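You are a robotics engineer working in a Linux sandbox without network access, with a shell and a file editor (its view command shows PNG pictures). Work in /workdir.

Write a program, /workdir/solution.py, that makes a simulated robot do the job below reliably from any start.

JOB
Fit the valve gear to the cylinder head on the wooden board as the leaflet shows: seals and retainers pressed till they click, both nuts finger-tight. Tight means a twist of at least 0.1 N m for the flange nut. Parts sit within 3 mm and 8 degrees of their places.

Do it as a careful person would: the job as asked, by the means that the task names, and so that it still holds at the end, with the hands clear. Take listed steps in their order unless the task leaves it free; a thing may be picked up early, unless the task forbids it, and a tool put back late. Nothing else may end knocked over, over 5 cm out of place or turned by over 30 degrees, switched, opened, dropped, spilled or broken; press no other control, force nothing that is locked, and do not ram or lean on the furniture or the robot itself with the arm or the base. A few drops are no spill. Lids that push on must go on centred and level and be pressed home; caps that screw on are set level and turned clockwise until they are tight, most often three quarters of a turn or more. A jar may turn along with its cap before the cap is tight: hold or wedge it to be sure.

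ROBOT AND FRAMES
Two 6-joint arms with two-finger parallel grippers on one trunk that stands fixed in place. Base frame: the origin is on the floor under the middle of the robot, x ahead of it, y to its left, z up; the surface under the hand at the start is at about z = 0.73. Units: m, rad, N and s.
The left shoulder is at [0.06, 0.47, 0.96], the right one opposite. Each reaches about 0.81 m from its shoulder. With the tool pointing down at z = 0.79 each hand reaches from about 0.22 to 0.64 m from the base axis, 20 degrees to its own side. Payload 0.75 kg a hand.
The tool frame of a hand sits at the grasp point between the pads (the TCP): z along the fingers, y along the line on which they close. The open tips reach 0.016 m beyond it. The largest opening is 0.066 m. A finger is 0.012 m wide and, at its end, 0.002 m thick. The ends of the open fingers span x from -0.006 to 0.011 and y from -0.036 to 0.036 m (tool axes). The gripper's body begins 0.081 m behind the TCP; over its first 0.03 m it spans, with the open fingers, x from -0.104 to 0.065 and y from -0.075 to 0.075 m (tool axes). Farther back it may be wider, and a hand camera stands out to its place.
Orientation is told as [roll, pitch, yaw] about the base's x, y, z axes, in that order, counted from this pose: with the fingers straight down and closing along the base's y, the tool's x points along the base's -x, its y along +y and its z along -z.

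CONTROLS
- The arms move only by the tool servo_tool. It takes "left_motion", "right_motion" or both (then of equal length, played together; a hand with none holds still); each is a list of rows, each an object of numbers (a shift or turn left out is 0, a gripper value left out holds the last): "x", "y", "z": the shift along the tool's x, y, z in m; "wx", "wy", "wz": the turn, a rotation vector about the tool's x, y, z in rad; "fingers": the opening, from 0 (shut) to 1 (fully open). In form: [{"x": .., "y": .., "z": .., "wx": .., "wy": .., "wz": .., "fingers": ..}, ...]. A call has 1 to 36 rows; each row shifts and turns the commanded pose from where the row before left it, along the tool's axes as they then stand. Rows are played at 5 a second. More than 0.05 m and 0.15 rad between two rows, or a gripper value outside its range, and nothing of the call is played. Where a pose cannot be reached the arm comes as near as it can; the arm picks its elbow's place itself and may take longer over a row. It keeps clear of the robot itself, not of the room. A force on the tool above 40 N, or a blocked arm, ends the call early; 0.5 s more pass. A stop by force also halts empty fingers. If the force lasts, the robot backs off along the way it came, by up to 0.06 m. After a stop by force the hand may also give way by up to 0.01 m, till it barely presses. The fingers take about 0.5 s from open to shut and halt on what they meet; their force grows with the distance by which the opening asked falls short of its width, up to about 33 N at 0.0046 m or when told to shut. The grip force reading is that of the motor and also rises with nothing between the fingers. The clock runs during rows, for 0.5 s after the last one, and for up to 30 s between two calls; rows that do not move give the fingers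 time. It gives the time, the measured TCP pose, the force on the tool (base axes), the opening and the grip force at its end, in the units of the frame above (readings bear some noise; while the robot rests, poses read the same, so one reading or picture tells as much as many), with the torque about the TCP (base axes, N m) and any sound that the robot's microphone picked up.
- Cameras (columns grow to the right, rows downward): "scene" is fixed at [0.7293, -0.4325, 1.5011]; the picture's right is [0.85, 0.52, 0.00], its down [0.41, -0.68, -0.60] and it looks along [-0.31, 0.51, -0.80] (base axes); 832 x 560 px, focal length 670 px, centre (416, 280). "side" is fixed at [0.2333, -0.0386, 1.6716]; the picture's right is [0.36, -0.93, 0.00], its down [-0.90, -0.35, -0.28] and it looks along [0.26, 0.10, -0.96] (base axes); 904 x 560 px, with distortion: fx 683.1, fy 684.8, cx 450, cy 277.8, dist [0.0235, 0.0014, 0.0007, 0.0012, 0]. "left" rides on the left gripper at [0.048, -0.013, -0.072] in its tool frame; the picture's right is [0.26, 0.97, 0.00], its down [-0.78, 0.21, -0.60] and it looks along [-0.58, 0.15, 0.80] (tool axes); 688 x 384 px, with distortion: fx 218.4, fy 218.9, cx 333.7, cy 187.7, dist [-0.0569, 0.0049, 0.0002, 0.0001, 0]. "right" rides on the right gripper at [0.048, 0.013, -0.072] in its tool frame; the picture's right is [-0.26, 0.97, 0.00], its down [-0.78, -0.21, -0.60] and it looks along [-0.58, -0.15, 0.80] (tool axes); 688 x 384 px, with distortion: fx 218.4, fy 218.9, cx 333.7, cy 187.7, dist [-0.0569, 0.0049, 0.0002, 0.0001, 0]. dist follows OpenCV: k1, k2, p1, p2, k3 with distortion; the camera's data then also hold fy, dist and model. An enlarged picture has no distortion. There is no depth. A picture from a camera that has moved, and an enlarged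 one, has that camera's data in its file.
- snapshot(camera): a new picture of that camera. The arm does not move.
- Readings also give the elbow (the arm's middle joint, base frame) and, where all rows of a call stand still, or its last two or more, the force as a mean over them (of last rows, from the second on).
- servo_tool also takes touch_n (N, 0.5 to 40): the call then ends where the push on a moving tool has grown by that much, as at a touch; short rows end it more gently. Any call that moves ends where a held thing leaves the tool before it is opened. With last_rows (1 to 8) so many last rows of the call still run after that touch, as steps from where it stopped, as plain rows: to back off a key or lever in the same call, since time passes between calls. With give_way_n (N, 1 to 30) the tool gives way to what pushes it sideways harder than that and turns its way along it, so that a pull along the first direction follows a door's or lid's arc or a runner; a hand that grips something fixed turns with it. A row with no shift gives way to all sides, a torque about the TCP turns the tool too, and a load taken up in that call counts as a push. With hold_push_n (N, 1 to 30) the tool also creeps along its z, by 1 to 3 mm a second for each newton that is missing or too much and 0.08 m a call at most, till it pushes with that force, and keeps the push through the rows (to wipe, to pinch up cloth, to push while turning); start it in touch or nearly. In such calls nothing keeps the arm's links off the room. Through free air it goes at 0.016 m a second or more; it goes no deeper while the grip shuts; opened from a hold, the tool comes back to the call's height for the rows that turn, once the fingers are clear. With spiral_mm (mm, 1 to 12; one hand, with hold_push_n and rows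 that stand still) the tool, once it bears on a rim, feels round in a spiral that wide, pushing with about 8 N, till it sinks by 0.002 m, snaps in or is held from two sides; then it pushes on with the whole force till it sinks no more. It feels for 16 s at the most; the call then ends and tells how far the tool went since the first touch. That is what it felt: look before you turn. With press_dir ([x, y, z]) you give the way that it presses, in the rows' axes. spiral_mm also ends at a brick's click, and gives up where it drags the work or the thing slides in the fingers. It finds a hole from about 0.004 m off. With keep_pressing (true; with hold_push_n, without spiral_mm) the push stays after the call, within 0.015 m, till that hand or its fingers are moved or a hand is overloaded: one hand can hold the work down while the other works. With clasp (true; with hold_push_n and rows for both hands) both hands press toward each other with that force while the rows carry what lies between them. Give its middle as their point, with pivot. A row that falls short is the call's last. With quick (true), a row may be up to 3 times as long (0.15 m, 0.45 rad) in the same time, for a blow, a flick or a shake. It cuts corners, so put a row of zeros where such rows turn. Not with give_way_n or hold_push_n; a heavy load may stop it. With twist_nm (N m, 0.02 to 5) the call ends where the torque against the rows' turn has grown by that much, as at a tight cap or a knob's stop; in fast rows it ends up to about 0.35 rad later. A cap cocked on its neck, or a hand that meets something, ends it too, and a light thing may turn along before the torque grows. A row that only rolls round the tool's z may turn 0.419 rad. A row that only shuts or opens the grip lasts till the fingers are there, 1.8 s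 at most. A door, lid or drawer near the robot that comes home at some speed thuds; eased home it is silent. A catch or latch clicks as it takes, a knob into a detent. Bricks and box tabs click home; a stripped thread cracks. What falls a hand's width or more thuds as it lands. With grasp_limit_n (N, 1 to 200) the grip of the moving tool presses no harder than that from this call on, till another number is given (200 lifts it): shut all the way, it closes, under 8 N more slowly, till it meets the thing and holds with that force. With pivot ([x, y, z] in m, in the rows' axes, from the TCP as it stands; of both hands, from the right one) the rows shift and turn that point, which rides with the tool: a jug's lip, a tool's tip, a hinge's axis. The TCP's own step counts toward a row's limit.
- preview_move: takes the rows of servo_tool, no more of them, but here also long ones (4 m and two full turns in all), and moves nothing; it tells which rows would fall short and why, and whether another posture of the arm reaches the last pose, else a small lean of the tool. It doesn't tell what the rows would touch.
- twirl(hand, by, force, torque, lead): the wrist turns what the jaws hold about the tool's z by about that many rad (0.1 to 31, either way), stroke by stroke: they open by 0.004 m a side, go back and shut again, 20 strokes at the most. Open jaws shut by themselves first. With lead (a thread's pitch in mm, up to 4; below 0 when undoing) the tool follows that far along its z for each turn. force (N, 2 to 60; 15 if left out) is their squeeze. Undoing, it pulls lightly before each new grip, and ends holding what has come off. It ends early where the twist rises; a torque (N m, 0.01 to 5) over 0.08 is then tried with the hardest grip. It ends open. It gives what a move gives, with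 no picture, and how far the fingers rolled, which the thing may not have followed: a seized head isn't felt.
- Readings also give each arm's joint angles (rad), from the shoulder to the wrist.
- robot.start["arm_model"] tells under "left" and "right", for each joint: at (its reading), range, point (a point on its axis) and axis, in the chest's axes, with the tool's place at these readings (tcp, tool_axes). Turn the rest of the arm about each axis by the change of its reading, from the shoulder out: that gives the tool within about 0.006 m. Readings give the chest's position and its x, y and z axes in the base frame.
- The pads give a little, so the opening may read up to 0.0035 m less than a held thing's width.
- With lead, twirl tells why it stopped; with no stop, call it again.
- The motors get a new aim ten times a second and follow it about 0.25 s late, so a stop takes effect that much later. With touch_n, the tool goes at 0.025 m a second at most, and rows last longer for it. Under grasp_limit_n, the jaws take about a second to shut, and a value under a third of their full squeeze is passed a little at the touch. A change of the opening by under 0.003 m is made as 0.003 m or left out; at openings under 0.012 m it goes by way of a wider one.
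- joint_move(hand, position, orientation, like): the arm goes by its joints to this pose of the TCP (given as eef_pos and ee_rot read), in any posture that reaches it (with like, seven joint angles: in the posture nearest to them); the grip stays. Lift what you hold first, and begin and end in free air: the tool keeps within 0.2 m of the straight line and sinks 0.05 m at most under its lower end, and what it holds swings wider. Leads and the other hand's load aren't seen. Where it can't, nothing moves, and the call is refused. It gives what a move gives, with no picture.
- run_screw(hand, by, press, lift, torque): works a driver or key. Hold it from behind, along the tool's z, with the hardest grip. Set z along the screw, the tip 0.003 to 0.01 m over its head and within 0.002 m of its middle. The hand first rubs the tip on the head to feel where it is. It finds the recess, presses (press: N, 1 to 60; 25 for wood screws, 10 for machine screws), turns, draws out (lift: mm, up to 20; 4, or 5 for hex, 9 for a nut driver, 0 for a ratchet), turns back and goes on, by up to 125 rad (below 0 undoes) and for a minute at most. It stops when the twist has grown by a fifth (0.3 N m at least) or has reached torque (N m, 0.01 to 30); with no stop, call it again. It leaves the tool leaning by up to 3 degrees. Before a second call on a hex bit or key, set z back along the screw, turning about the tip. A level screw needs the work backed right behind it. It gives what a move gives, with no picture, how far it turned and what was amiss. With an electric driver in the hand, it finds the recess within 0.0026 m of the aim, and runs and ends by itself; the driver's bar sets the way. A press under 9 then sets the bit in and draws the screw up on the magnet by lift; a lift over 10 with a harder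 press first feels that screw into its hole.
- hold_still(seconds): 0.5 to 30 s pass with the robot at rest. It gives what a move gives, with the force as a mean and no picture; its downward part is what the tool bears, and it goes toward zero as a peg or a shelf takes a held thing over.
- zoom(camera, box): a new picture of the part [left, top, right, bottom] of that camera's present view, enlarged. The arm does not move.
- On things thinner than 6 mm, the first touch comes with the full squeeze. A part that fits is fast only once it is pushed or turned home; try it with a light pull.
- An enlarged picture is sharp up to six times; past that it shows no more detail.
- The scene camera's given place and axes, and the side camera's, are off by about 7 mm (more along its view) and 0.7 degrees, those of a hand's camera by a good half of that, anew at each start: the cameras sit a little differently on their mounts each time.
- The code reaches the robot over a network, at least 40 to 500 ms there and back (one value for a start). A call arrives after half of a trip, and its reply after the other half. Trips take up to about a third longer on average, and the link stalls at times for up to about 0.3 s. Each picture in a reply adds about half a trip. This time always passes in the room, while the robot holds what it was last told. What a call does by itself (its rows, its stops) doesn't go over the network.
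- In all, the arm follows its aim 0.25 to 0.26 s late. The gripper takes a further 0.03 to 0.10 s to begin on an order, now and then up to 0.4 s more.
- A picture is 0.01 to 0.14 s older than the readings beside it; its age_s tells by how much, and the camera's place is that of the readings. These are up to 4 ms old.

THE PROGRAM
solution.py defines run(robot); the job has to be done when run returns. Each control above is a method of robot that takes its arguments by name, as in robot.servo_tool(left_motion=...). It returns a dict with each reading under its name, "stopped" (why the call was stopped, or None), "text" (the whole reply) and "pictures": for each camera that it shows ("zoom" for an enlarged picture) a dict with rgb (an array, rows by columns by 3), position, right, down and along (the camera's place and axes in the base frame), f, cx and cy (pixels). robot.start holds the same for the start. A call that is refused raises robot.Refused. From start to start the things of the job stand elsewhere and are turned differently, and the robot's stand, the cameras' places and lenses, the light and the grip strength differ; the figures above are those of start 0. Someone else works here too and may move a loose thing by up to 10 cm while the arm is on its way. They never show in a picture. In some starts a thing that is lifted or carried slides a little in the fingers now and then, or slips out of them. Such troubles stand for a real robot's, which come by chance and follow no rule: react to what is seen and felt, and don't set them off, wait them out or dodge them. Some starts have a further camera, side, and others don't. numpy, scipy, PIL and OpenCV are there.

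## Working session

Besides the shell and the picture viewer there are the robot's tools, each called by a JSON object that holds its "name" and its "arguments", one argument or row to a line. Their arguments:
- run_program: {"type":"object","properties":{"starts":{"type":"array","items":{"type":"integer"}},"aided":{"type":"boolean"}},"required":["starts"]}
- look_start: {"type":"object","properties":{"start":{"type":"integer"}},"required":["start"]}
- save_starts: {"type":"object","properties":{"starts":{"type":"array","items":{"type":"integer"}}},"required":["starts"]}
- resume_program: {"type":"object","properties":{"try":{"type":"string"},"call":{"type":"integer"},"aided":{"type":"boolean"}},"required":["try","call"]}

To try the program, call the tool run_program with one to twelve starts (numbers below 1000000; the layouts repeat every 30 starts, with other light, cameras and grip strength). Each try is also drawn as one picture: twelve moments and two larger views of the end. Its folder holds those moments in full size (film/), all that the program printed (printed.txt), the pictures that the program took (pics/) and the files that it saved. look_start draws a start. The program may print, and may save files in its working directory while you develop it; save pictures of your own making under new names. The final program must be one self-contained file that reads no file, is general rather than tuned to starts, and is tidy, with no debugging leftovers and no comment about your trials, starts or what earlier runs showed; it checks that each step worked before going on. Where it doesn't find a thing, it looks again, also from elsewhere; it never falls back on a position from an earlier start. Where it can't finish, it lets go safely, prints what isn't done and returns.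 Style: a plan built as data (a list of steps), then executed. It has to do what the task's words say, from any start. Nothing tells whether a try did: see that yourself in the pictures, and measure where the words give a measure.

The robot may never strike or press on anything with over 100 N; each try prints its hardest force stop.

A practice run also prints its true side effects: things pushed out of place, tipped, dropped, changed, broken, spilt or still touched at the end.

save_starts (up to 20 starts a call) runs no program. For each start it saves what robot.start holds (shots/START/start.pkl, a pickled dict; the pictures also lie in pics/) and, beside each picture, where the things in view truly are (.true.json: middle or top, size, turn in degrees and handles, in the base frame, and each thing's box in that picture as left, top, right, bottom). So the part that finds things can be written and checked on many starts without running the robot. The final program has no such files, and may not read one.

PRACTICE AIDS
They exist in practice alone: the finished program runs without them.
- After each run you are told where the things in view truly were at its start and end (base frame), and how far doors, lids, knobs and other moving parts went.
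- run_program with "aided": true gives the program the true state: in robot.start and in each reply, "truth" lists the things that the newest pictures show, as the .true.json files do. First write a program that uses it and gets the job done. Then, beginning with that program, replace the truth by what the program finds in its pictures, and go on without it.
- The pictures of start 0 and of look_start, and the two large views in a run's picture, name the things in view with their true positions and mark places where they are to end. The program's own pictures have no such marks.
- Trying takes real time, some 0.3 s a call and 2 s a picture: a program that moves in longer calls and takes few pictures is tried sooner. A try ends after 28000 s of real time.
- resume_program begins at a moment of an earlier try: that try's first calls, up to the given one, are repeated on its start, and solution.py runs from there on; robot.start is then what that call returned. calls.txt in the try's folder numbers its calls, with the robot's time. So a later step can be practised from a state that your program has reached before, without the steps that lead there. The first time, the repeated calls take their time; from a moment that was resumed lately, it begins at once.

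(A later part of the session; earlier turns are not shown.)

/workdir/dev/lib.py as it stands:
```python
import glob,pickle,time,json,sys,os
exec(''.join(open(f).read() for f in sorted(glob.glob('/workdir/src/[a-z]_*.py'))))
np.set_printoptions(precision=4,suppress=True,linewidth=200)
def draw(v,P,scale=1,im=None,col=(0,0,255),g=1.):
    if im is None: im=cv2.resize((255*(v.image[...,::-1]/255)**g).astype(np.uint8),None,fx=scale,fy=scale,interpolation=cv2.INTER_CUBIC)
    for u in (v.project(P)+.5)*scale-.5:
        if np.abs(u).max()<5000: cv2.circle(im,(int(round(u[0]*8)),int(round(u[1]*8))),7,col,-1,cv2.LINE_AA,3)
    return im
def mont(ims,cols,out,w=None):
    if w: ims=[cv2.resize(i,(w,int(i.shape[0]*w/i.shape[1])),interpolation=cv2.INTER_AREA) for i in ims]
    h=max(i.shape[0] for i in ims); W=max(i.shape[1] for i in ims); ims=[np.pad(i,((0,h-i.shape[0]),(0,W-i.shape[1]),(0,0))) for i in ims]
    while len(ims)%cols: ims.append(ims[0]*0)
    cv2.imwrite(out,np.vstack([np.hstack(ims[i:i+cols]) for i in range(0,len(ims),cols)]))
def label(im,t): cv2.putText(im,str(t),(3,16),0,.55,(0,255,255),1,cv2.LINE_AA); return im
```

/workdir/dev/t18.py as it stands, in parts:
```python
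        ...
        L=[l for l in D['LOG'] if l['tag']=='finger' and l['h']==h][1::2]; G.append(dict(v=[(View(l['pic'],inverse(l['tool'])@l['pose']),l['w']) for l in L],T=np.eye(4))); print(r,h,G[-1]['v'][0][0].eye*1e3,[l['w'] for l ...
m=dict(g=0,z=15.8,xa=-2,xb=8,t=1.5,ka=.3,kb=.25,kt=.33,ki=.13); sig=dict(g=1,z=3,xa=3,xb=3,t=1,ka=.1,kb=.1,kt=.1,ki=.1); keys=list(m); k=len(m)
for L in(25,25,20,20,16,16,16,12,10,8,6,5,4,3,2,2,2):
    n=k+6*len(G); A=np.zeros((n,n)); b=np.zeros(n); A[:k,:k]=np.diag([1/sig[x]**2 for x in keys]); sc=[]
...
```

View /workdir/v/a.png

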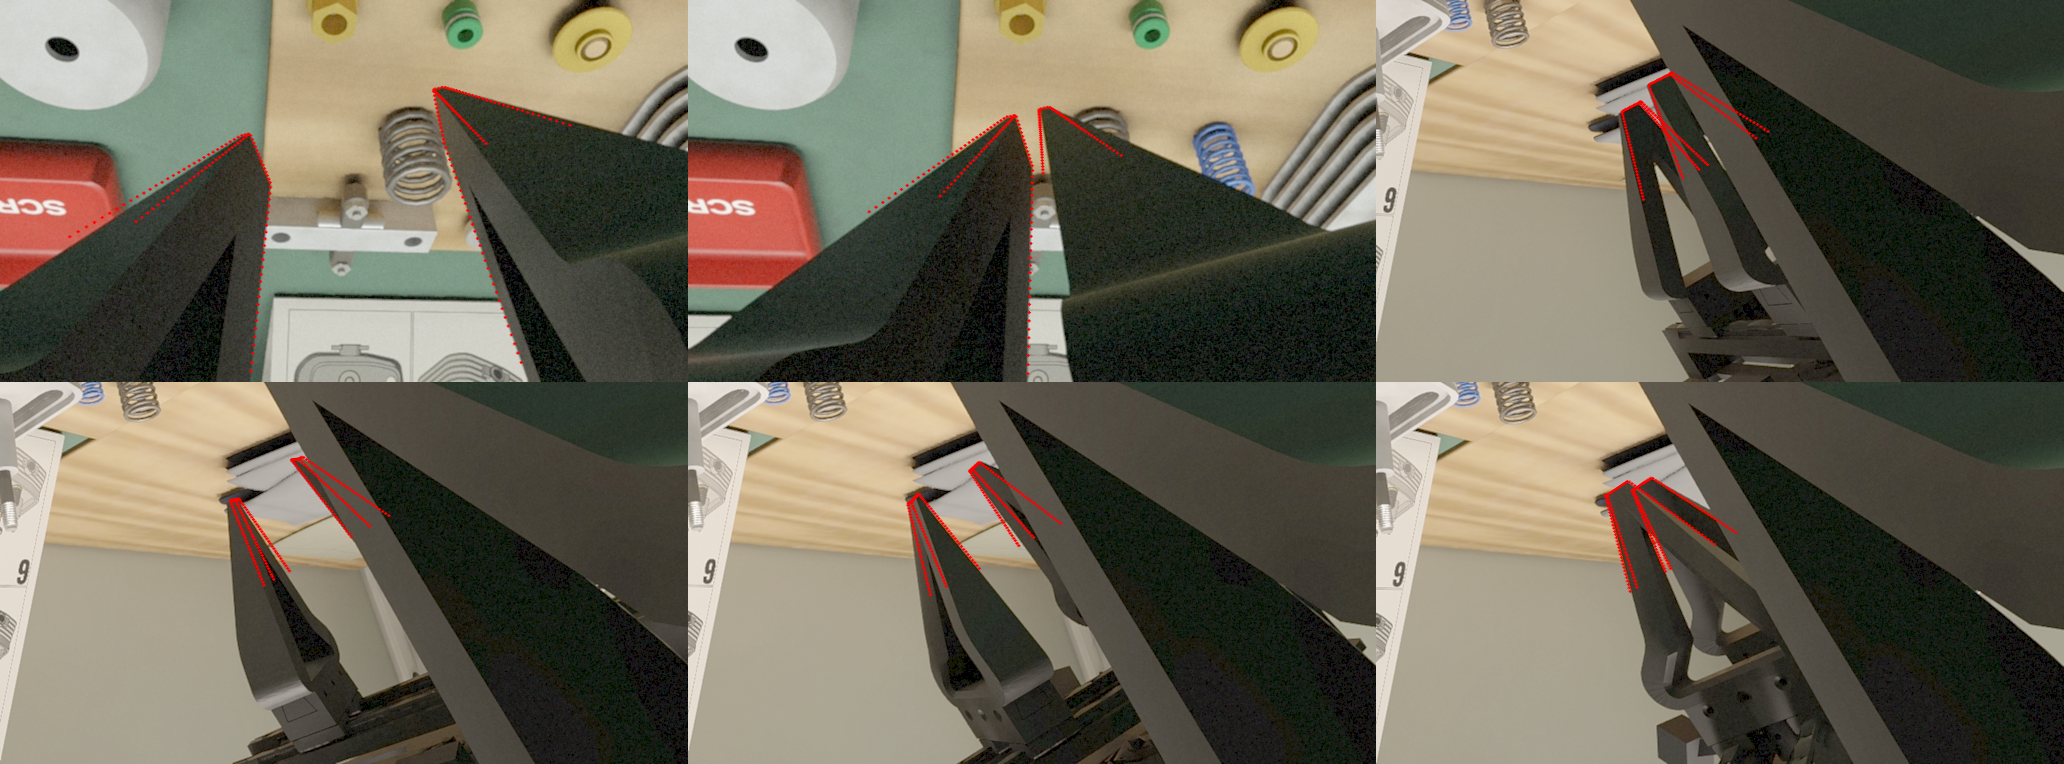

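```bash
cd /workdir/dev; sed -i 's/ka=.3,kb=.25,kt=.33,ki=.13)/ka=.36,kb=.198,kt=.345,ki=.1)/; s/for L in(25,25,20,20,16,16,/for L in(/' t18.py; python3 t18.py | tail -5
```

```text
0.6875843234047293 {'g': -0.023, 'z': 15.768, 'xa': -2.015, 'xb': 7.939, 't': 1.636, 'ka': 0.355, 'kb': 0.194, 'kt': 0.352, 'ki': 0.097}
[ 0.627  -0.0642 -0.3888  2.3378 -0.4764 -3.5427]
[-0.2489  0.7118  0.6939 -0.536  -0.7195  3.4529]
[-0.312  -1.1851 -0.2367  0.5731 -0.4285 -3.0214]
[-0.0659  1.1124 -0.0688  0.8378 -1.4109 -6.2099]
```

View /workdir/v/a.png

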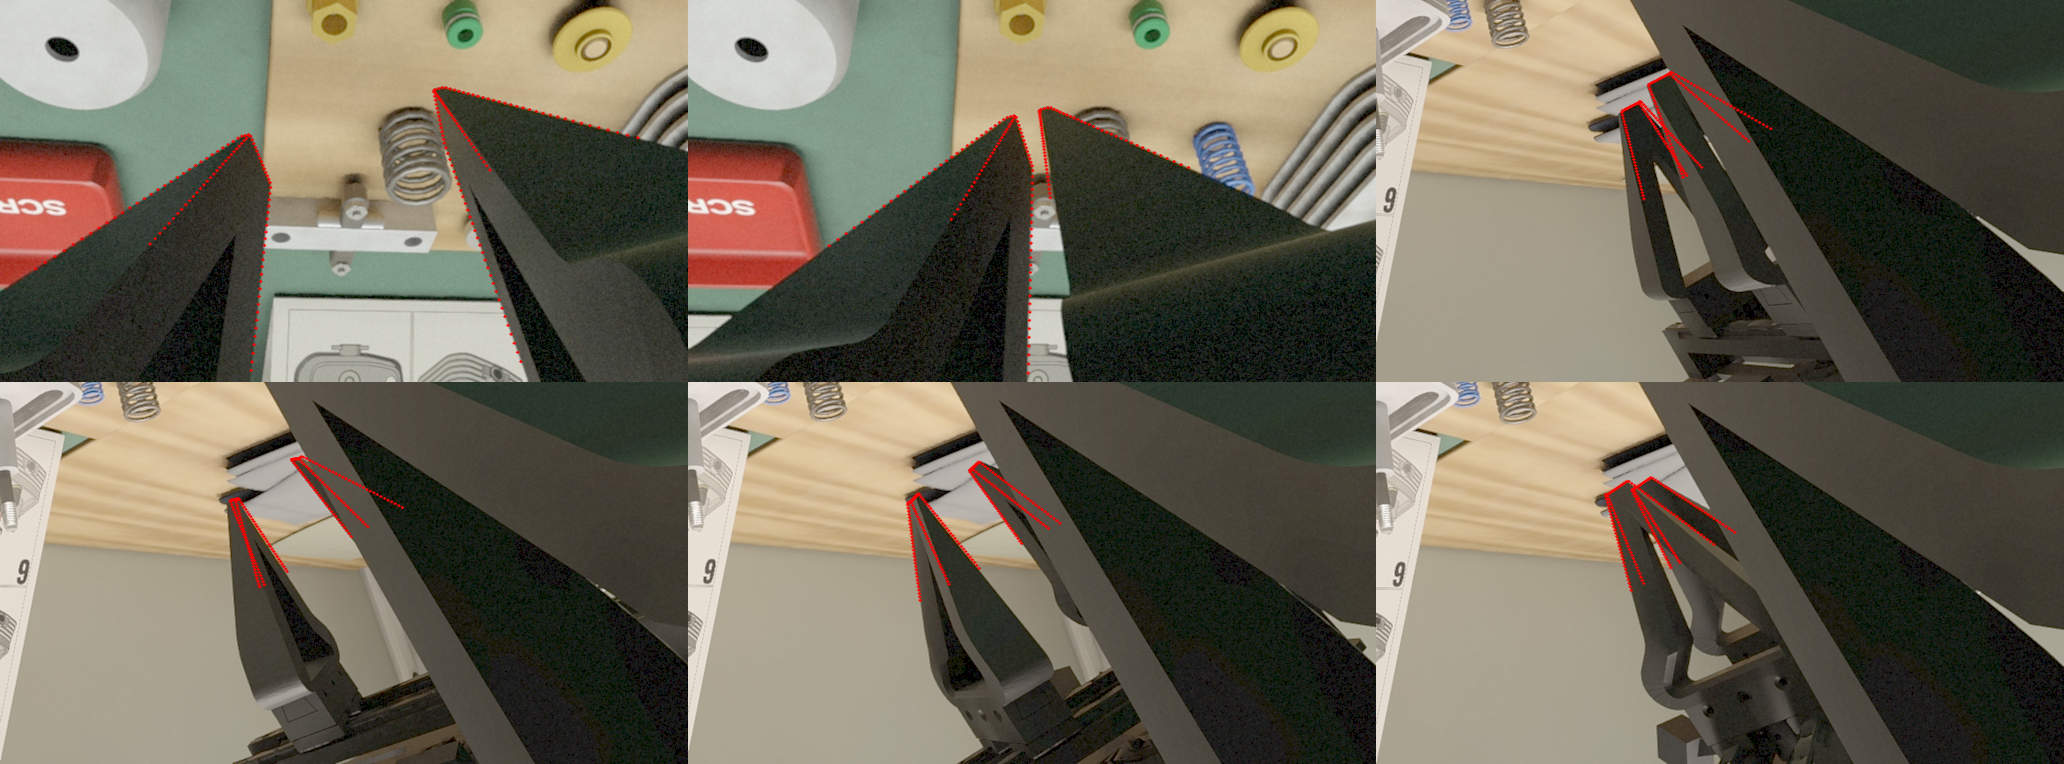

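```bash
cd /workdir; ls; ls src dev runs; wc -l src/*; cat src/a_geo.py src/b_shape1.py src/b_shape2.py
```

```text
dev
pics
runs
shots
solution.py
src
start0
v
dev:
arm0.py
arm1.py
base.py
cal.pkl
cal2.pkl
e1.py
e2.py
e3.py
e4.py
e5.py
e6.py
e7.py
e8.py
fitm.py
head.pkl
headm.py
hook.py
lib.py
mk.sh
mont.py
mount.pkl
plot.py
poses.pkl
t1.py
t10.py
t11.py
t12.py
t13.py
t14.py
t15.py
t16.py
t17.py
t18.py
t2.py
t3.py
t4.py
t5.py
t6.py
t7.py
t8.py
t9.py
vis0.py

runs:
003_start0
004_start1
005_start0
006_start0
007_start1
007_start12
007_start24
008_start1
008_start2
009_start1
010_start1
010_start2
011_start1
012_start12
012_start5

src:
a_geo.py
b_shape1.py
b_shape2.py
c_view.py
d_arm.py
f_cell.py
   84 src/a_geo.py
  113 src/b_shape1.py
   80 src/b_shape2.py
  193 src/c_view.py
  168 src/d_arm.py
   95 src/f_cell.py
  733 total
import cv2
import numpy as np
from scipy.optimize import least_squares
from scipy.spatial import ConvexHull
from scipy.spatial.transform import Rotation

MM = 1e-3
DEG = np.pi / 180
UP = np.array([0.0, 0.0, 1.0])
FINGERS_DOWN = np.diag([-1.0, 1.0, -1.0])
TABLE = 0.73


class Trouble(Exception):
    """A step did not work out."""


# ---------------------------------------------------------------- geometry

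def rot(vector):
    return cv2.Rodrigues(np.array(vector, float))[0]


def rotvec(matrix):
    return Rotation.from_matrix(matrix).as_rotvec()


def unit(v):
    return v / (np.linalg.norm(v, axis=-1, keepdims=True) + 1e-12)


def frame(position=(0, 0, 0), turn=np.eye(3)):
    pose = np.eye(4)
    pose[:3, :3], pose[:3, 3] = turn, position
    return pose


def inverse(pose):
    return frame(-pose[:3, :3].T @ pose[:3, 3], pose[:3, :3].T)


def carry(pose, points):
    return np.asarray(points) @ pose[:3, :3].T + pose[:3, 3]


def shifted(pose, shift):
    return frame(shift) @ pose


def nudged(pose, step):
    """The pose shifted by step[:3] and turned about its own origin by step[3:]."""
    return frame(pose[:3, 3] + step[:3], rot(step[3:]) @ pose[:3, :3])


def difference(pose, other):
    return np.r_[pose[:3, 3] - other[:3, 3], rotvec(pose[:3, :3] @ other[:3, :3].T)]


def turned(pose, centre, vector):
    return frame(centre, rot(vector)) @ shifted(pose, -np.asarray(centre))


def upright(position, yaw=0.0):
    return frame(position, rot(UP * yaw))


def yaw_of(pose):
    return np.arctan2(pose[1, 0], pose[0, 0])


def square(matrix):
    u, _, v = np.linalg.svd(matrix)
    return u @ v


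def leaning(heading, tilt):
    """Tool axes with the fingers leaning towards heading and closing along a level line."""
    return rot(UP * heading) @ rot([0, -tilt, 0]) @ FINGERS_DOWN


def grid(*axes):
    return np.stack(np.meshgrid(*axes, indexing='ij'), -1).reshape(-1, len(axes))


# ---------------------------------------------------------------- shapes (sizes in mm)

def circle(x, y, radius, z, count):
    angle = (np.arange(count) + 0.5) * 2 * np.pi / count
    c, s = np.cos(angle), np.sin(angle)
    return np.c_[x + radius * c, y + radius * s, z + 0 * c], np.c_[-s, c, 0 * c]


def segment(a, b, count):
    a, b = np.asarray(a, float), np.asarray(b, float)
    along = (np.arange(count)[:, None] + 0.5) / count
    return a + along * (b - a), np.tile(unit(b - a), (count, 1))


def joined(edges):
    return np.vstack([e[0] for e in edges]), np.vstack([e[1] for e in edges])


def polygon(corners, z, spacing):
    corners = np.c_[corners, np.full(len(corners), z)]
    return joined([segment(a, b, max(1, round(np.linalg.norm(b - a) / spacing)))
                   for a, b in zip(corners, np.roll(corners, -1, 0))])


def limbs(eye, cone, count):
    """The two outlines of an upright cone (x, y, r0, z0, r1, z1) as seen from eye."""
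    x, y, r0, z0, r1, z1 = cone
    reach = r0 + (r1 - r0) / (z1 - z0) * (eye[2] - z0)
    middle = np.arctan2(eye[1] - y, eye[0] - x)
    half = np.arccos(np.clip(reach / np.hypot(eye[0] - x, eye[1] - y), -1, 1))
    return joined([segment([x + r0 * np.cos(a), y + r0 * np.sin(a), z0],
                           [x + r1 * np.cos(a), y + r1 * np.sin(a), z1], count)
                   for a in (middle - half, middle + half)])


def behind_cones(points, eye, cones, slack=0.1):
    """Which points the upright cones hide from eye."""
    if not len(cones):
        return np.zeros(len(points), bool)
    x, y, r0, z0, r1, z1 = np.asarray(cones, float).T
    px, py, pz = points.T[:, :, None]
    dx, dy, dz = (eye - points).T[:, :, None]
    dz = np.where(np.abs(dz) < 1e-9, 1e-9, dz)
    ends = np.array([z0 + slack - pz, z1 - slack - pz]) / dz
    low, high = np.maximum(ends.min(0), 0), np.minimum(ends.max(0), 1)
    slope = (r1 - r0) / (z1 - z0)
    r, dr, px, py = r0 - slack + slope * (pz - z0), slope * dz, px - x, py - y
    a, b, c = dx * dx + dy * dy - dr * dr, px * dx + py * dy - r * dr, px * px + py * py - r * r
    nearest = np.clip(-b / np.maximum(a, 1e-9), low, np.maximum(high, low))
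    t = np.array([low, high, nearest])
    return ((high > low) & ((a * t * t + 2 * b * t + c).min(0) < 0)).any(1)


def behind_block(points, eye, planes, slack=0.0):
    """Which points a convex block, given by its planes, hides from eye."""
    start = points @ planes[:, :3].T + planes[:, 3] + slack
    rate = (eye - points) @ planes[:, :3].T
    cross = -start / np.where(np.abs(rate) < 1e-12, 1e-12, rate)
    enter = np.where(rate < 0, cross, 0).max(1, initial=0)
    leave = np.where(rate >= 0, cross, 1).min(1, initial=1)
    return enter < leave


class Shape:
    """Gives the edges that show from a point of view: places and directions, in its own frame."""
    cones = ()
    middle = np.zeros(3)

    def edges(self, eye):
        points, directions = self.outline(eye / MM)
        keep = ~self.hides(points, eye / MM)
        return points[keep] * MM, directions[keep]

    def hides(self, points, eye):
        return behind_cones(points, eye, self.cones)


class Head(Shape):
    """The cylinder head, with its origin on the deck between the valve stems."""
    STEMS = ((-24.0, 0.0), (24.0, 0.0))
    STUDS = ((0.0, -32.0), (0.0, 32.0))
    STEM = ((4.9, 0, 4.9, 14.8), (4.9, 14.8, 4.2, 16), (2.65, 16, 2.65, 44.8), (2.65, 44.8, 1.87, 46))
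    STUD = ((9.41, 0, 7.96, 40), (3.61, 40, 3.61, 58.5), (3.91, 58.5, 3.91, 70), (3.91, 70, 2.9, 72))
    RIM = ((32.48, -50.16), (37.28, -48.47), (43.16, -44.11), (46.64, -37.57), (47.9, -30.58), (47.9, 21.89),
           (46.77, 34.37), (42.34, 55.12), (39.21, 60.97), (34.75, 64.75), (29.73, 66.31))
    RIM_HEIGHT, RIM_WIDTH, HEIGHT = 4.57, 3.56, 56.0
    middle = np.array([0, 0, 0.025])

    def __init__(self):
        self.cones = [xy + c for xy in self.STEMS for c in self.STEM]
        self.cones += [xy + c for xy in self.STUDS for c in self.STUD]
        half = np.array(self.RIM)
        self.corners = np.vstack([half, half[::-1] * [-1, 1]])
        outer, self.rim_way = polygon(self.corners, self.RIM_HEIGHT, 3.0)
        self.inward = np.cross(UP, self.rim_way)
        self.inner = outer + self.RIM_WIDTH * self.inward
        angle = np.linspace(-np.pi / 2, np.pi / 2, 7)
        end = np.c_[23.38 + 6.83 * np.cos(angle), 6.83 * np.sin(angle)]
        slot = polygon(np.vstack([end, -end]) + [0, 53.83], 0, 3.6)
        self.flat = joined([(outer, self.rim_way), (self.inner, self.rim_way), slot])
        rings = [circle(x, y, r, z, n) for x, y in self.STEMS
                 for r, z, n in ((4.9, 0, 16), (4.2, 16, 16), (2.65, 16, 10), (1.87, 46, 10))]
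        rings += [circle(x, y, r, z, n) for x, y in self.STUDS
                  for r, z, n in ((9.41, 0, 24), (7.96, 40, 24), (3.61, 40, 12), (3.91, 58.5, 12), (2.9, 72, 12))]
        self.fixed = joined([self.flat] + rings)

    def outline(self, eye):
        facing = (unit(eye - self.inner) * self.inward).sum(1) > 0.25
        foot = self.inner[facing] * [1, 1, 0], self.rim_way[facing]
        sides = [limbs(eye, c, round((c[5] - c[3]) / 2.4)) for c in self.cones if c[5] - c[3] > 3]
        return joined([self.fixed, foot] + sides)


class Ring(Shape):
    """A turned part, with its origin in the middle of its foot. The profile runs up its outside."""
    period = 0.0

    def __init__(self, profile, marks):
        self.cones = [(0, 0, *a, *b) for a, b in zip(profile, profile[1:]) if b[1] - a[1] > 0.25]
        self.fixed = joined([circle(0, 0, r, z, int(16 + 4 * r)) for r, z in marks])
        self.radius, self.height = np.max(profile, 0) * MM
        self.middle = UP * self.height / 2
        self.top = joined([circle(0, 0, r, marks[-1][1], int(16 + 4 * r)) for r, z in marks if marks[-1][1] - z < 1])

    def outline(self, eye):
        return joined([self.fixed] + [limbs(eye, c, round(c[5] - c[3]) + 1) for c in self.cones if c[5] - c[3] > 2])


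class Nut(Ring):
    period = 60 * DEG

    def __init__(self, flats=13.0, flange=8.5, brim=1.2, neck=2.0, height=12.0, bore=4.0):
        super().__init__([(flange, 0), (flange, brim), (flats / 2, neck), (flats / 2, height)],
                         [(flange, 0), (flange, brim), (bore, height)])
        angles = (np.arange(6) + 0.5) * self.period
        corners = np.c_[np.cos(angles), np.sin(angles)] * flats / 3 ** 0.5
        self.fixed = joined([self.fixed, polygon(corners, height, 0.9)]
                            + [segment([x, y, neck], [x, y, height], 9) for x, y in corners])
        self.block = ConvexHull([(x, y, z) for x, y in corners for z in (neck, height)]).equations
        self.cones = self.cones[:-1]

    def outline(self, eye):
        return self.fixed

    def hides(self, points, eye):
        return super().hides(points, eye) | behind_block(points, eye, self.block, 0.1)


class Spring(Shape):
    """A coil of twelve straight pieces a turn, with its origin in the middle of its foot."""
    period = 360 * DEG

    def __init__(self, coil, wire, turns, levels):
        steps = np.arange(round(turns[-1] * 12) + 1) / 12
        knots = np.c_[coil * np.cos(steps * 2 * np.pi), coil * np.sin(steps * 2 * np.pi), np.interp(steps, turns, levels)]
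        self.path, self.way = joined([segment(a, b, 2) for a, b in zip(knots, knots[1:])])
        self.coil, self.wire = coil, wire
        self.radius, self.height = (coil + wire) * MM, (levels[-1] + wire) * MM
        self.middle = UP * self.height / 2
        self.top = joined([circle(0, 0, coil * 0.98 + side * wire, levels[-1] - wire, 40) for side in (-1, 1)])

    def outline(self, eye):
        across = self.wire * unit(np.cross(self.way, eye - self.path))
        return np.vstack([self.path + across, self.path - across]), np.vstack([self.way, self.way])

    def hides(self, points, eye):
        sight = unit(eye - self.path)
        local = eye - points
        nearer = np.linalg.norm(local, axis=1)[:, None] - np.linalg.norm(eye - self.path, axis=1) > 1.5 * self.wire
        cover = np.hypot(self.wire * 0.9, 0.08 * self.coil) / np.linalg.norm(eye - self.path, axis=1)
        return (nearer & (unit(local) @ sight.T > np.cos(cover))).any(1)


class Carrier(Shape):
    """The rocker carrier, its bar along y, with its origin in the middle of its foot."""
    period = 180 * DEG

    def __init__(self, width=8.0, length=42.0, height=18.0, bore=4.5, arm=5.0, reach=24.0, tip=17.0):
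        corners = np.array([(1, 1), (-1, 1), (-1, -1), (1, -1)]) * [width, length]
        self.top = joined([polygon(corners, height, 1.5)] + [circle(0, y, bore, height, 30) for _, y in Head.STUDS])
        self.fixed = joined([self.top, polygon(corners, 0, 2.5)] + [segment([x, y, 0], [x, y, height], 9) for x, y in corners])
        self.block = ConvexHull([(x, y, z) for x, y in corners for z in (0, height)]).equations
        self.rocker = ConvexHull(grid([-reach - arm, reach + arm], [-arm, arm], [3, tip - 2])).equations
        self.radius, self.height = np.hypot(width, length) * MM, height * MM
        self.middle = UP * self.height / 2

    def outline(self, eye):
        return self.fixed

    def hides(self, points, eye):
        return behind_block(points, eye, self.block, 0.1) | behind_block(points, eye, self.rocker)
```

```bash
cd /workdir; cat src/c_view.py src/d_arm.py
```

```text
# ---------------------------------------------------------------- pictures

def camera_frame(picture):
    return frame(picture['position'], square(np.c_[picture['right'], picture['down'], picture['along']]))


class View:
    """An undistorted picture, the pose of its camera, and the things known to stand in its way."""

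    def __init__(self, picture, pose, screens=()):
        self.image = picture['rgb'].astype(np.float32)
        self.f, self.centre = float(picture['f']), np.array([picture['cx'], picture['cy']]) - 0.5
        self.size = np.array(self.image.shape[1::-1])
        self.pose, self.screens, self.cache = pose, list(screens), {}
        level = cv2.blur(self.image.mean(2), (81, 81))[..., None]
        self.even = self.image * 130 / (level + 30)

    @property
    def eye(self):
        return self.pose[:3, 3]

    def project(self, points):
        local = (points - self.eye) @ self.pose[:3, :3]
        return self.centre + self.f * local[..., :2] / np.maximum(local[..., 2:], 1e-4)

    def ray(self, pixel):
        return unit(self.pose[:3, :3] @ np.r_[(pixel - self.centre) / self.f, 1])

    def shows(self, points):
        pixels = self.project(points)
        seen = ((pixels > 4) & (pixels < self.size - 4)).all(1)
        for shape, pose in self.screens:
            back = inverse(pose)
            seen &= ~shape.hides(carry(back, points) / MM, carry(back, self.eye) / MM)
        return seen

    def trace(self, shape, pose, everything=False):
        """The edges of a shape at a pose: their places, their pixels and their normals in the picture."""
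        points, ways = shape.edges(carry(inverse(pose), self.eye))
        points, ways = carry(pose, points), ways @ pose[:3, :3].T
        if not everything:
            seen = self.shows(points)
            points, ways = points[seen], ways[seen]
        pixels = self.project(points)
        along = unit(self.project(points + 1e-5 * ways) - pixels)
        return points, pixels, along[:, ::-1] * [-1, 1]

    def gradient(self, blur):
        if blur not in self.cache:
            soft = cv2.GaussianBlur(self.even, (0, 0), blur)
            self.cache[blur] = [cv2.Sobel(soft, -1, dx, 1 - dx, ksize=1) * (blur / 2) for dx in (1, 0)]
        return self.cache[blur]

    def match(self, pixels, normals, reach):
        """How far along each normal the likeliest edge lies, and how clear it is."""
        offsets = np.arange(-reach, reach + 0.01, 0.5)
        across, total = normals[:, ::-1] * [-1, 1], 0
        for side in (-2, 0, 2):
            places = ((pixels + side * across)[:, None] + offsets[:, None] * normals[:, None]).astype(np.float32)
            for part, normal in zip(self.gradient(1.0 if reach < 6 else 1.5), normals.T):
                total = total + cv2.remap(part, places, None, cv2.INTER_LINEAR) * normal[:, None, None]
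        slope = np.linalg.norm(total, axis=2) / 3
        mid = slope[:, 1:-1]
        peaks = np.where((mid >= slope[:, :-2]) & (mid > slope[:, 2:]), mid / (mid + 6), 0)
        best = (peaks * np.exp(-0.5 * (offsets[1:-1] / (0.6 * reach)) ** 2)).argmax(1)
        rows = np.arange(len(pixels))
        a, b, c = (slope[rows, best + k] for k in range(3))
        found = (peaks[rows, best] > 0) & (b > 2.5)
        offset = offsets[best + 1] + 0.25 * (a - c) / np.minimum(a - 2 * b + c, -1e-6)
        return np.where(found, offset, 0), np.where(found, b / (b + 6), 0)

    def pull(self, points, normals):
        """How many pixels each edge moves along its normal for each metre that its point moves."""
        local = (points - self.eye) @ self.pose[:3, :3]
        rate = np.c_[normals, -(normals * local[:, :2]).sum(1) / local[:, 2]] * self.f / local[:, 2:]
        return rate @ self.pose[:3, :3].T

    def flattened(self, corner, counts, step):
        """The picture as it lies on a level plane, rows along x."""
        places = corner + step * grid(np.arange(counts[0]), np.arange(counts[1]), [0])
        pixels = self.project(places).reshape(counts[0], counts[1], 2).astype(np.float32)
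        return cv2.remap(self.even, pixels, None, cv2.INTER_LINEAR, borderMode=cv2.BORDER_REPLICATE)


def edge_field(image, blur=1.0):
    """Each pixel's edge as a vector of twice its angle, of length 1 for a clear edge."""
    soft = cv2.GaussianBlur(image, (0, 0), 0.6)
    gx, gy = cv2.Sobel(soft, -1, 1, 0) / 8, cv2.Sobel(soft, -1, 0, 1) / 8
    field = np.dstack([(gx * gx - gy * gy).sum(2), (2 * gx * gy).sum(2)])
    return cv2.GaussianBlur(field / ((gx * gx + gy * gy).sum(2) + 100)[..., None], (0, 0), blur)


def stencil(pixels, normals, shape):
    pixels = np.rint(pixels).astype(int)
    inside = ((pixels >= 0) & (pixels < shape[1::-1])).all(1)
    doubled = np.c_[normals[:, 0] ** 2 - normals[:, 1] ** 2, 2 * normals[:, 0] * normals[:, 1]]
    mask = np.zeros((shape[0], shape[1], 2), np.float32)
    np.add.at(mask, (pixels[inside, 1], pixels[inside, 0]), doubled[inside] / len(pixels))
    return mask


def refine(views, shape, pose, prior, spread, reaches=(10, 7, 5, 3, 2, 2)):
    """Draws a pose onto the edges in the views. Gives the share of its edges that fit, and the pose."""
    stiffness = np.diag(1 / np.square(spread))
    for reach in reaches:
        rates, gaps, weights = [], [], []
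        for view in views:
            points, pixels, normals = view.trace(shape, pose)
            if len(points):
                gap, weight = view.match(pixels, normals, reach)
                pull = view.pull(points, normals)
                rates.append(np.c_[pull, np.cross(points - pose[:3, 3], pull)])
                gaps.append(gap)
                weights.append(weight)
        if sum(map(len, gaps)) < 20:
            return 0.0, pose
        rate, gap, weight = np.vstack(rates), np.concatenate(gaps), np.concatenate(weights)
        step, strayed = np.zeros(6), difference(pose, prior)
        for tolerance in reach * np.array([0.7, 0.45, 0.3, 0.25]):
            trust = weight / (1 + ((gap - rate @ step) / tolerance) ** 2) ** 2 / (2 * tolerance) ** 2
            step = np.linalg.solve(rate.T @ (trust[:, None] * rate) + stiffness,
                                   rate.T @ (trust * gap) - stiffness @ strayed)
        pose = nudged(pose, step)
    return float((weight * np.exp(-0.5 * (gap - rate @ step) ** 2)).mean()), pose


def locate(views, shape, guesses, span, spread, grain, level=False, best=3):
    """Slides each guess over the first view by up to span, and refines the best of them."""
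    view = views[0]
    scale = view.f / np.linalg.norm(carry(guesses[0], shape.middle) - view.eye)
    shrink = max(1.0, scale * grain)
    field = edge_field(cv2.resize(view.even, None, fx=1 / shrink, fy=1 / shrink, interpolation=cv2.INTER_AREA))
    border = int(scale * span / shrink) + 1
    padded = cv2.copyMakeBorder(field, border, border, border, border, cv2.BORDER_CONSTANT)
    ranked = []
    for guess in guesses:
        _, pixels, normals = view.trace(shape, guess, everything=not level and span > 0.01)
        if len(pixels) < 20:
            continue
        scores = cv2.matchTemplate(padded, stencil((pixels + 0.5) / shrink - 0.5, normals, field.shape), cv2.TM_CCORR)
        slide = np.array(np.unravel_index(scores.argmax(), scores.shape))[::-1] - border
        middle = carry(guess, shape.middle)
        ray = view.ray(view.project(middle) + shrink * slide)
        if level:
            pose = shifted(guess, view.eye + ray * (middle[2] - view.eye[2]) / ray[2] - middle)
        else:
            pose = turned(guess, view.eye, np.cross(unit(middle - view.eye), ray))
        ranked.append((scores.max(), pose))
    ranked.sort(key=lambda entry: -entry[0])
    reaches = [r for r in (14, 10, 10, 7, 7) if r <= 3 * shrink + 4] + [5, 3, 2, 2]
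    fits = [refine(views, shape, pose, pose, spread, reaches) for _, pose in ranked[:best]]
    return max(fits, key=lambda entry: entry[0], default=(0.0, guesses[0]))


def polish(views, shape, pose, prior, spread, step=0.0006):
    """Refines again from poses all round, so as not to hang on the wrong one of two close edges."""
    best = refine(views, shape, pose, prior, spread, (3, 2, 2))
    for _ in range(3):
        sight = unit(best[1][:3, 3] - views[0].eye)
        side = unit(np.cross(UP, sight))
        ways = [sign * way for sign in (-1, 1) for way in (side, np.cross(sight, side), 4 * sight)]
        trial = max((refine(views, shape, shifted(best[1], step * way), prior, spread, (6, 4, 3, 2, 2)) for way in ways),
                    key=lambda entry: entry[0])
        if trial[0] < best[0] + 0.01:
            break
        best = trial
    return best


def sweep(view, pattern, yaws, corner, counts, step):
    """How well a flat pattern of edges fits at each place of a level grid, for each yaw."""
    points, ways = pattern
    half = int(np.hypot(*points.T[:2]).max() * MM / step) + 2
    origin = corner + np.array([-step * half, -step * half, points[0, 2] * MM])
    field = edge_field(view.flattened(origin, np.add(counts, 2 * half), step))
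    scores = []
    for yaw in yaws:
        turn = rot(UP * yaw).T
        mask = stencil((points @ turn)[:, 1::-1] * MM / step + half, (ways @ turn)[:, :2] * [1, -1], (2 * half + 1,) * 2)
        scores.append(cv2.matchTemplate(field, mask, cv2.TM_CCORR))
    return np.array(scores)


def summits(scores, count, apart):
    """The places of the highest scores that lie apart from each other."""
    scores, found = scores.copy(), []
    for _ in range(count):
        i, j = np.unravel_index(scores.argmax(), scores.shape)
        found.append((i, j))
        scores[max(0, i - apart):i + apart + 1, max(0, j - apart):j + apart + 1] = -1
    return found


# ---------------------------------------------------------------- arms

class Arm:
    """One arm: its kinematics, the errors of its readings, and moves that allow for its friction."""
    JOINTS = [0, 1, 3, 4, 5, 6]
    SAG = np.array([0, -8, 0, 0, 0, 0]) * 1e-3
    FRICTION = np.array([2.3, 19, 5.5, 2.5, 2.5, 2.5]) * 1e-3
    DOUBT = np.array([0.05] * 6 + [0.004] * 3 + [0.007] * 3 + [0.02] * 4)

    def __init__(self, robot, name):
        self.robot, self.name = robot, name
        start, model = robot.start, robot.start['arm_model'][name]
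        chest = frame(start['chest position'], square(np.transpose(start['chest axes'])))
        self.home, self.limits = np.array(model['at'])[self.JOINTS], np.array(model['range'])[self.JOINTS]
        self.pivots = carry(chest, np.array(model['point'])[self.JOINTS])
        self.axes = unit(np.array(model['axis'])[self.JOINTS]) @ chest[:3, :3].T
        self.rest = chest @ frame(model['tcp'], square(np.transpose(model['tool_axes'])))
        self.shoulder = self.pivots[1]
        self.mount = inverse(self.rest) @ camera_frame(start['pictures'][name])
        self.errors, self.grip = np.zeros(len(self.DOUBT)), np.eye(4)
        self.read(start)
        self.aim, self.way, self.command = self.q, np.zeros(6), self.chain(self.q)[0]

    def chain(self, q):
        """The tool's pose as the robot reads it at these joint angles, and its Jacobian."""
        turn, shift, axes, pivots = np.eye(3), np.zeros(3), [], []
        for axis, pivot, angle in zip(self.axes, self.pivots, q - self.home):
            axes.append(turn @ axis)
            pivots.append(turn @ pivot + shift)
            turn = turn @ rot(axis * angle)
            shift = pivots[-1] - turn @ pivot
        pose = frame(shift, turn) @ self.rest
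        return pose, np.c_[np.cross(axes, pose[:3, 3] - pivots), axes].T

    def bent(self, q, errors):
        """The true joint angles: the readings with their offsets and what the weight bends."""
        levers = self.chain(q)[1][2, 1:5] / [0.5, 0.4, 0.2, 0.2]
        return q + errors[:6] + np.r_[0, errors[12:] * levers, 0]

    def camera(self, q, errors=None):
        errors = self.errors if errors is None else errors
        return self.chain(self.bent(q, errors))[0] @ nudged(self.mount, errors[6:12])

    def tool(self, q=None):
        """Where the grasp point truly is."""
        return self.chain(self.bent(self.q if q is None else q, self.errors))[0] @ self.grip

    def solve(self, pose, q):
        for _ in range(40):
            now, jacobian = self.chain(q)
            gap = difference(pose, now)
            if np.abs(gap).max() < 1e-5:
                return q
            step = np.linalg.solve(jacobian.T @ jacobian + 1e-6 * np.eye(6), jacobian.T @ gap)
            q = np.clip(q + step * min(1, 0.4 / np.abs(step).max()), *self.limits.T)
        return None

    def joints_for(self, pose, seed=None):
        """The readings at which the tool truly has this pose; None if it is out of easy reach."""
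        true = self.solve(pose @ inverse(self.grip), self.bent(self.aim if seed is None else seed, self.errors))
        if true is None:
            return None
        q = true
        for _ in range(3):
            q = q + true - self.bent(q, self.errors)
        inside = (q > self.limits[:, 0] + 0.06) & (q < self.limits[:, 1] - 0.06)
        return q if inside.all() else None

    def heading_to(self, point):
        return np.arctan2(point[1] - self.shoulder[1], point[0] - self.shoulder[0])

    def read(self, reply):
        def field(key):
            return np.array(reply[f'{self.name}_{key}'])

        q = field('joint angles')[self.JOINTS]
        pose, jacobian = self.chain(q)
        told = frame(field('eef_pos'), Rotation.from_euler('xyz', field('ee_rot')).as_matrix() @ FINGERS_DOWN)
        weights = np.array([10, 10, 10, 1, 1, 1])
        self.q = q + np.linalg.lstsq(np.vstack([weights[:, None] * jacobian, 1.4 * np.eye(6)]),
                                     np.r_[weights * difference(told, pose), np.zeros(6)], rcond=None)[0]
        self.width, self.reply = float(field('grip_width')), reply

    def line(self, pose, step=0.02, seed=None):
        """Joint angles along the straight line to a pose."""
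        q = self.aim if seed is None else seed
        start = self.tool(q)
        gap = difference(pose, start)
        count = int(np.ceil(max(np.linalg.norm(gap[:3]) / step, np.linalg.norm(gap[3:]) / 0.1, 0.1) - 0.01))
        path = []
        for share in np.arange(1, count + 1) / count:
            q = self.joints_for(nudged(start, gap * share), q)
            if q is None:
                raise Trouble(f'out of the {self.name} arm\'s reach')
            path.append(q)
        return path

    def swing(self, q):
        """Joint angles along the straight line in joint space."""
        far = np.linalg.norm(self.tool(q)[:3, 3] - self.tool(self.aim)[:3, 3])
        count = int(max(far / 0.025, np.abs(q - self.aim).max() / 0.1)) + 2
        return [self.aim + (q - self.aim) * (0.5 - 0.5 * np.cos(np.pi * (k + 1) / count)) for k in range(count)]

    def rows_to(self, command):
        gap = difference(command, self.command)
        count = int(max(np.linalg.norm(gap[:3]) / 0.049, np.linalg.norm(gap[3:]) / 0.145)) + 1
        rows = []
        for _ in range(count):
            step = gap.reshape(2, 3) / count @ self.command[:3, :3]
            rows.append(dict(zip(('x', 'y', 'z', 'wx', 'wy', 'wz'), step.ravel().tolist())))
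            self.command = nudged(self.command, gap / count)
        return rows

    def rows(self, path):
        """Rows along a path; each joint is led by the slack that its friction takes up."""
        rows = []
        for q in path:
            self.way = np.clip(self.way + (q - self.aim) / 0.002, -1, 1)
            self.aim = q
            rows += self.rows_to(self.chain(q + self.SAG + self.FRICTION * self.way)[0])
        return rows

    def play(self, rows, **options):
        """Plays rows; tells whether they all ran."""
        for first in range(0, len(rows), 36):
            self.read(self.robot.servo_tool(**{f'{self.name}_motion': rows[first:first + 36]}, **options))
            if self.reply['stopped']:
                self.aim, self.way, self.command = self.q, np.zeros(6), self.chain(self.q)[0]
                return False
        return True

    def learn(self, gains):
        """Corrects the idea of the commanded pose by where the arm has come to rest."""
        implied = self.chain(self.q + self.SAG + self.FRICTION * self.way)[0]
        self.command = nudged(self.command, np.array(gains) * difference(implied, self.command))

    def move(self, path, fingers=None):
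        """A move through free air."""
        rows = self.rows(path) + [{'x': 0.0}]
        if fingers is not None:
            rows[0]['fingers'] = fingers
        if not self.play(rows):
            raise Trouble(f'the {self.name} arm was stopped: {self.reply["stopped"]}')
        self.learn([0.7] * 3 + [0.3] * 3)

    def look(self, point, radius):
        """An enlarged picture from the hand's camera of what lies within radius of a point."""
        picture = zoom(self.robot, self.name, self.camera(self.q), point, radius)
        q = self.solve(camera_frame(picture) @ inverse(self.mount), self.q)
        self.q = self.q if q is None else q
        return View(picture, self.camera(self.q))


def zoom(robot, camera, pose, point, radius):
    lens = robot.start['pictures'][camera]
    height, width = lens['rgb'].shape[:2]
    local = carry(inverse(pose), point)
    ray = local[:2] / max(local[2], 0.01)
    k1, k2 = lens.get('dist', (0, 0))[:2]
    squared = min(ray @ ray, 4.0)
    centre = np.array([lens['cx'], lens['cy']]) + lens['f'] * ray * (1 + k1 * squared + k2 * squared ** 2)
    half = np.clip(lens['f'] * radius / max(local[2], 0.01) * np.sqrt(1 + squared), height / 12, height / 2)
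    half = np.array([half * width / height, half])
    centre = np.clip(centre, half, [width, height] - half)
    box = np.rint(np.r_[centre - half, centre + half]).astype(int).tolist()
    return robot.zoom(camera=camera, box=box)['pictures']['zoom']
```

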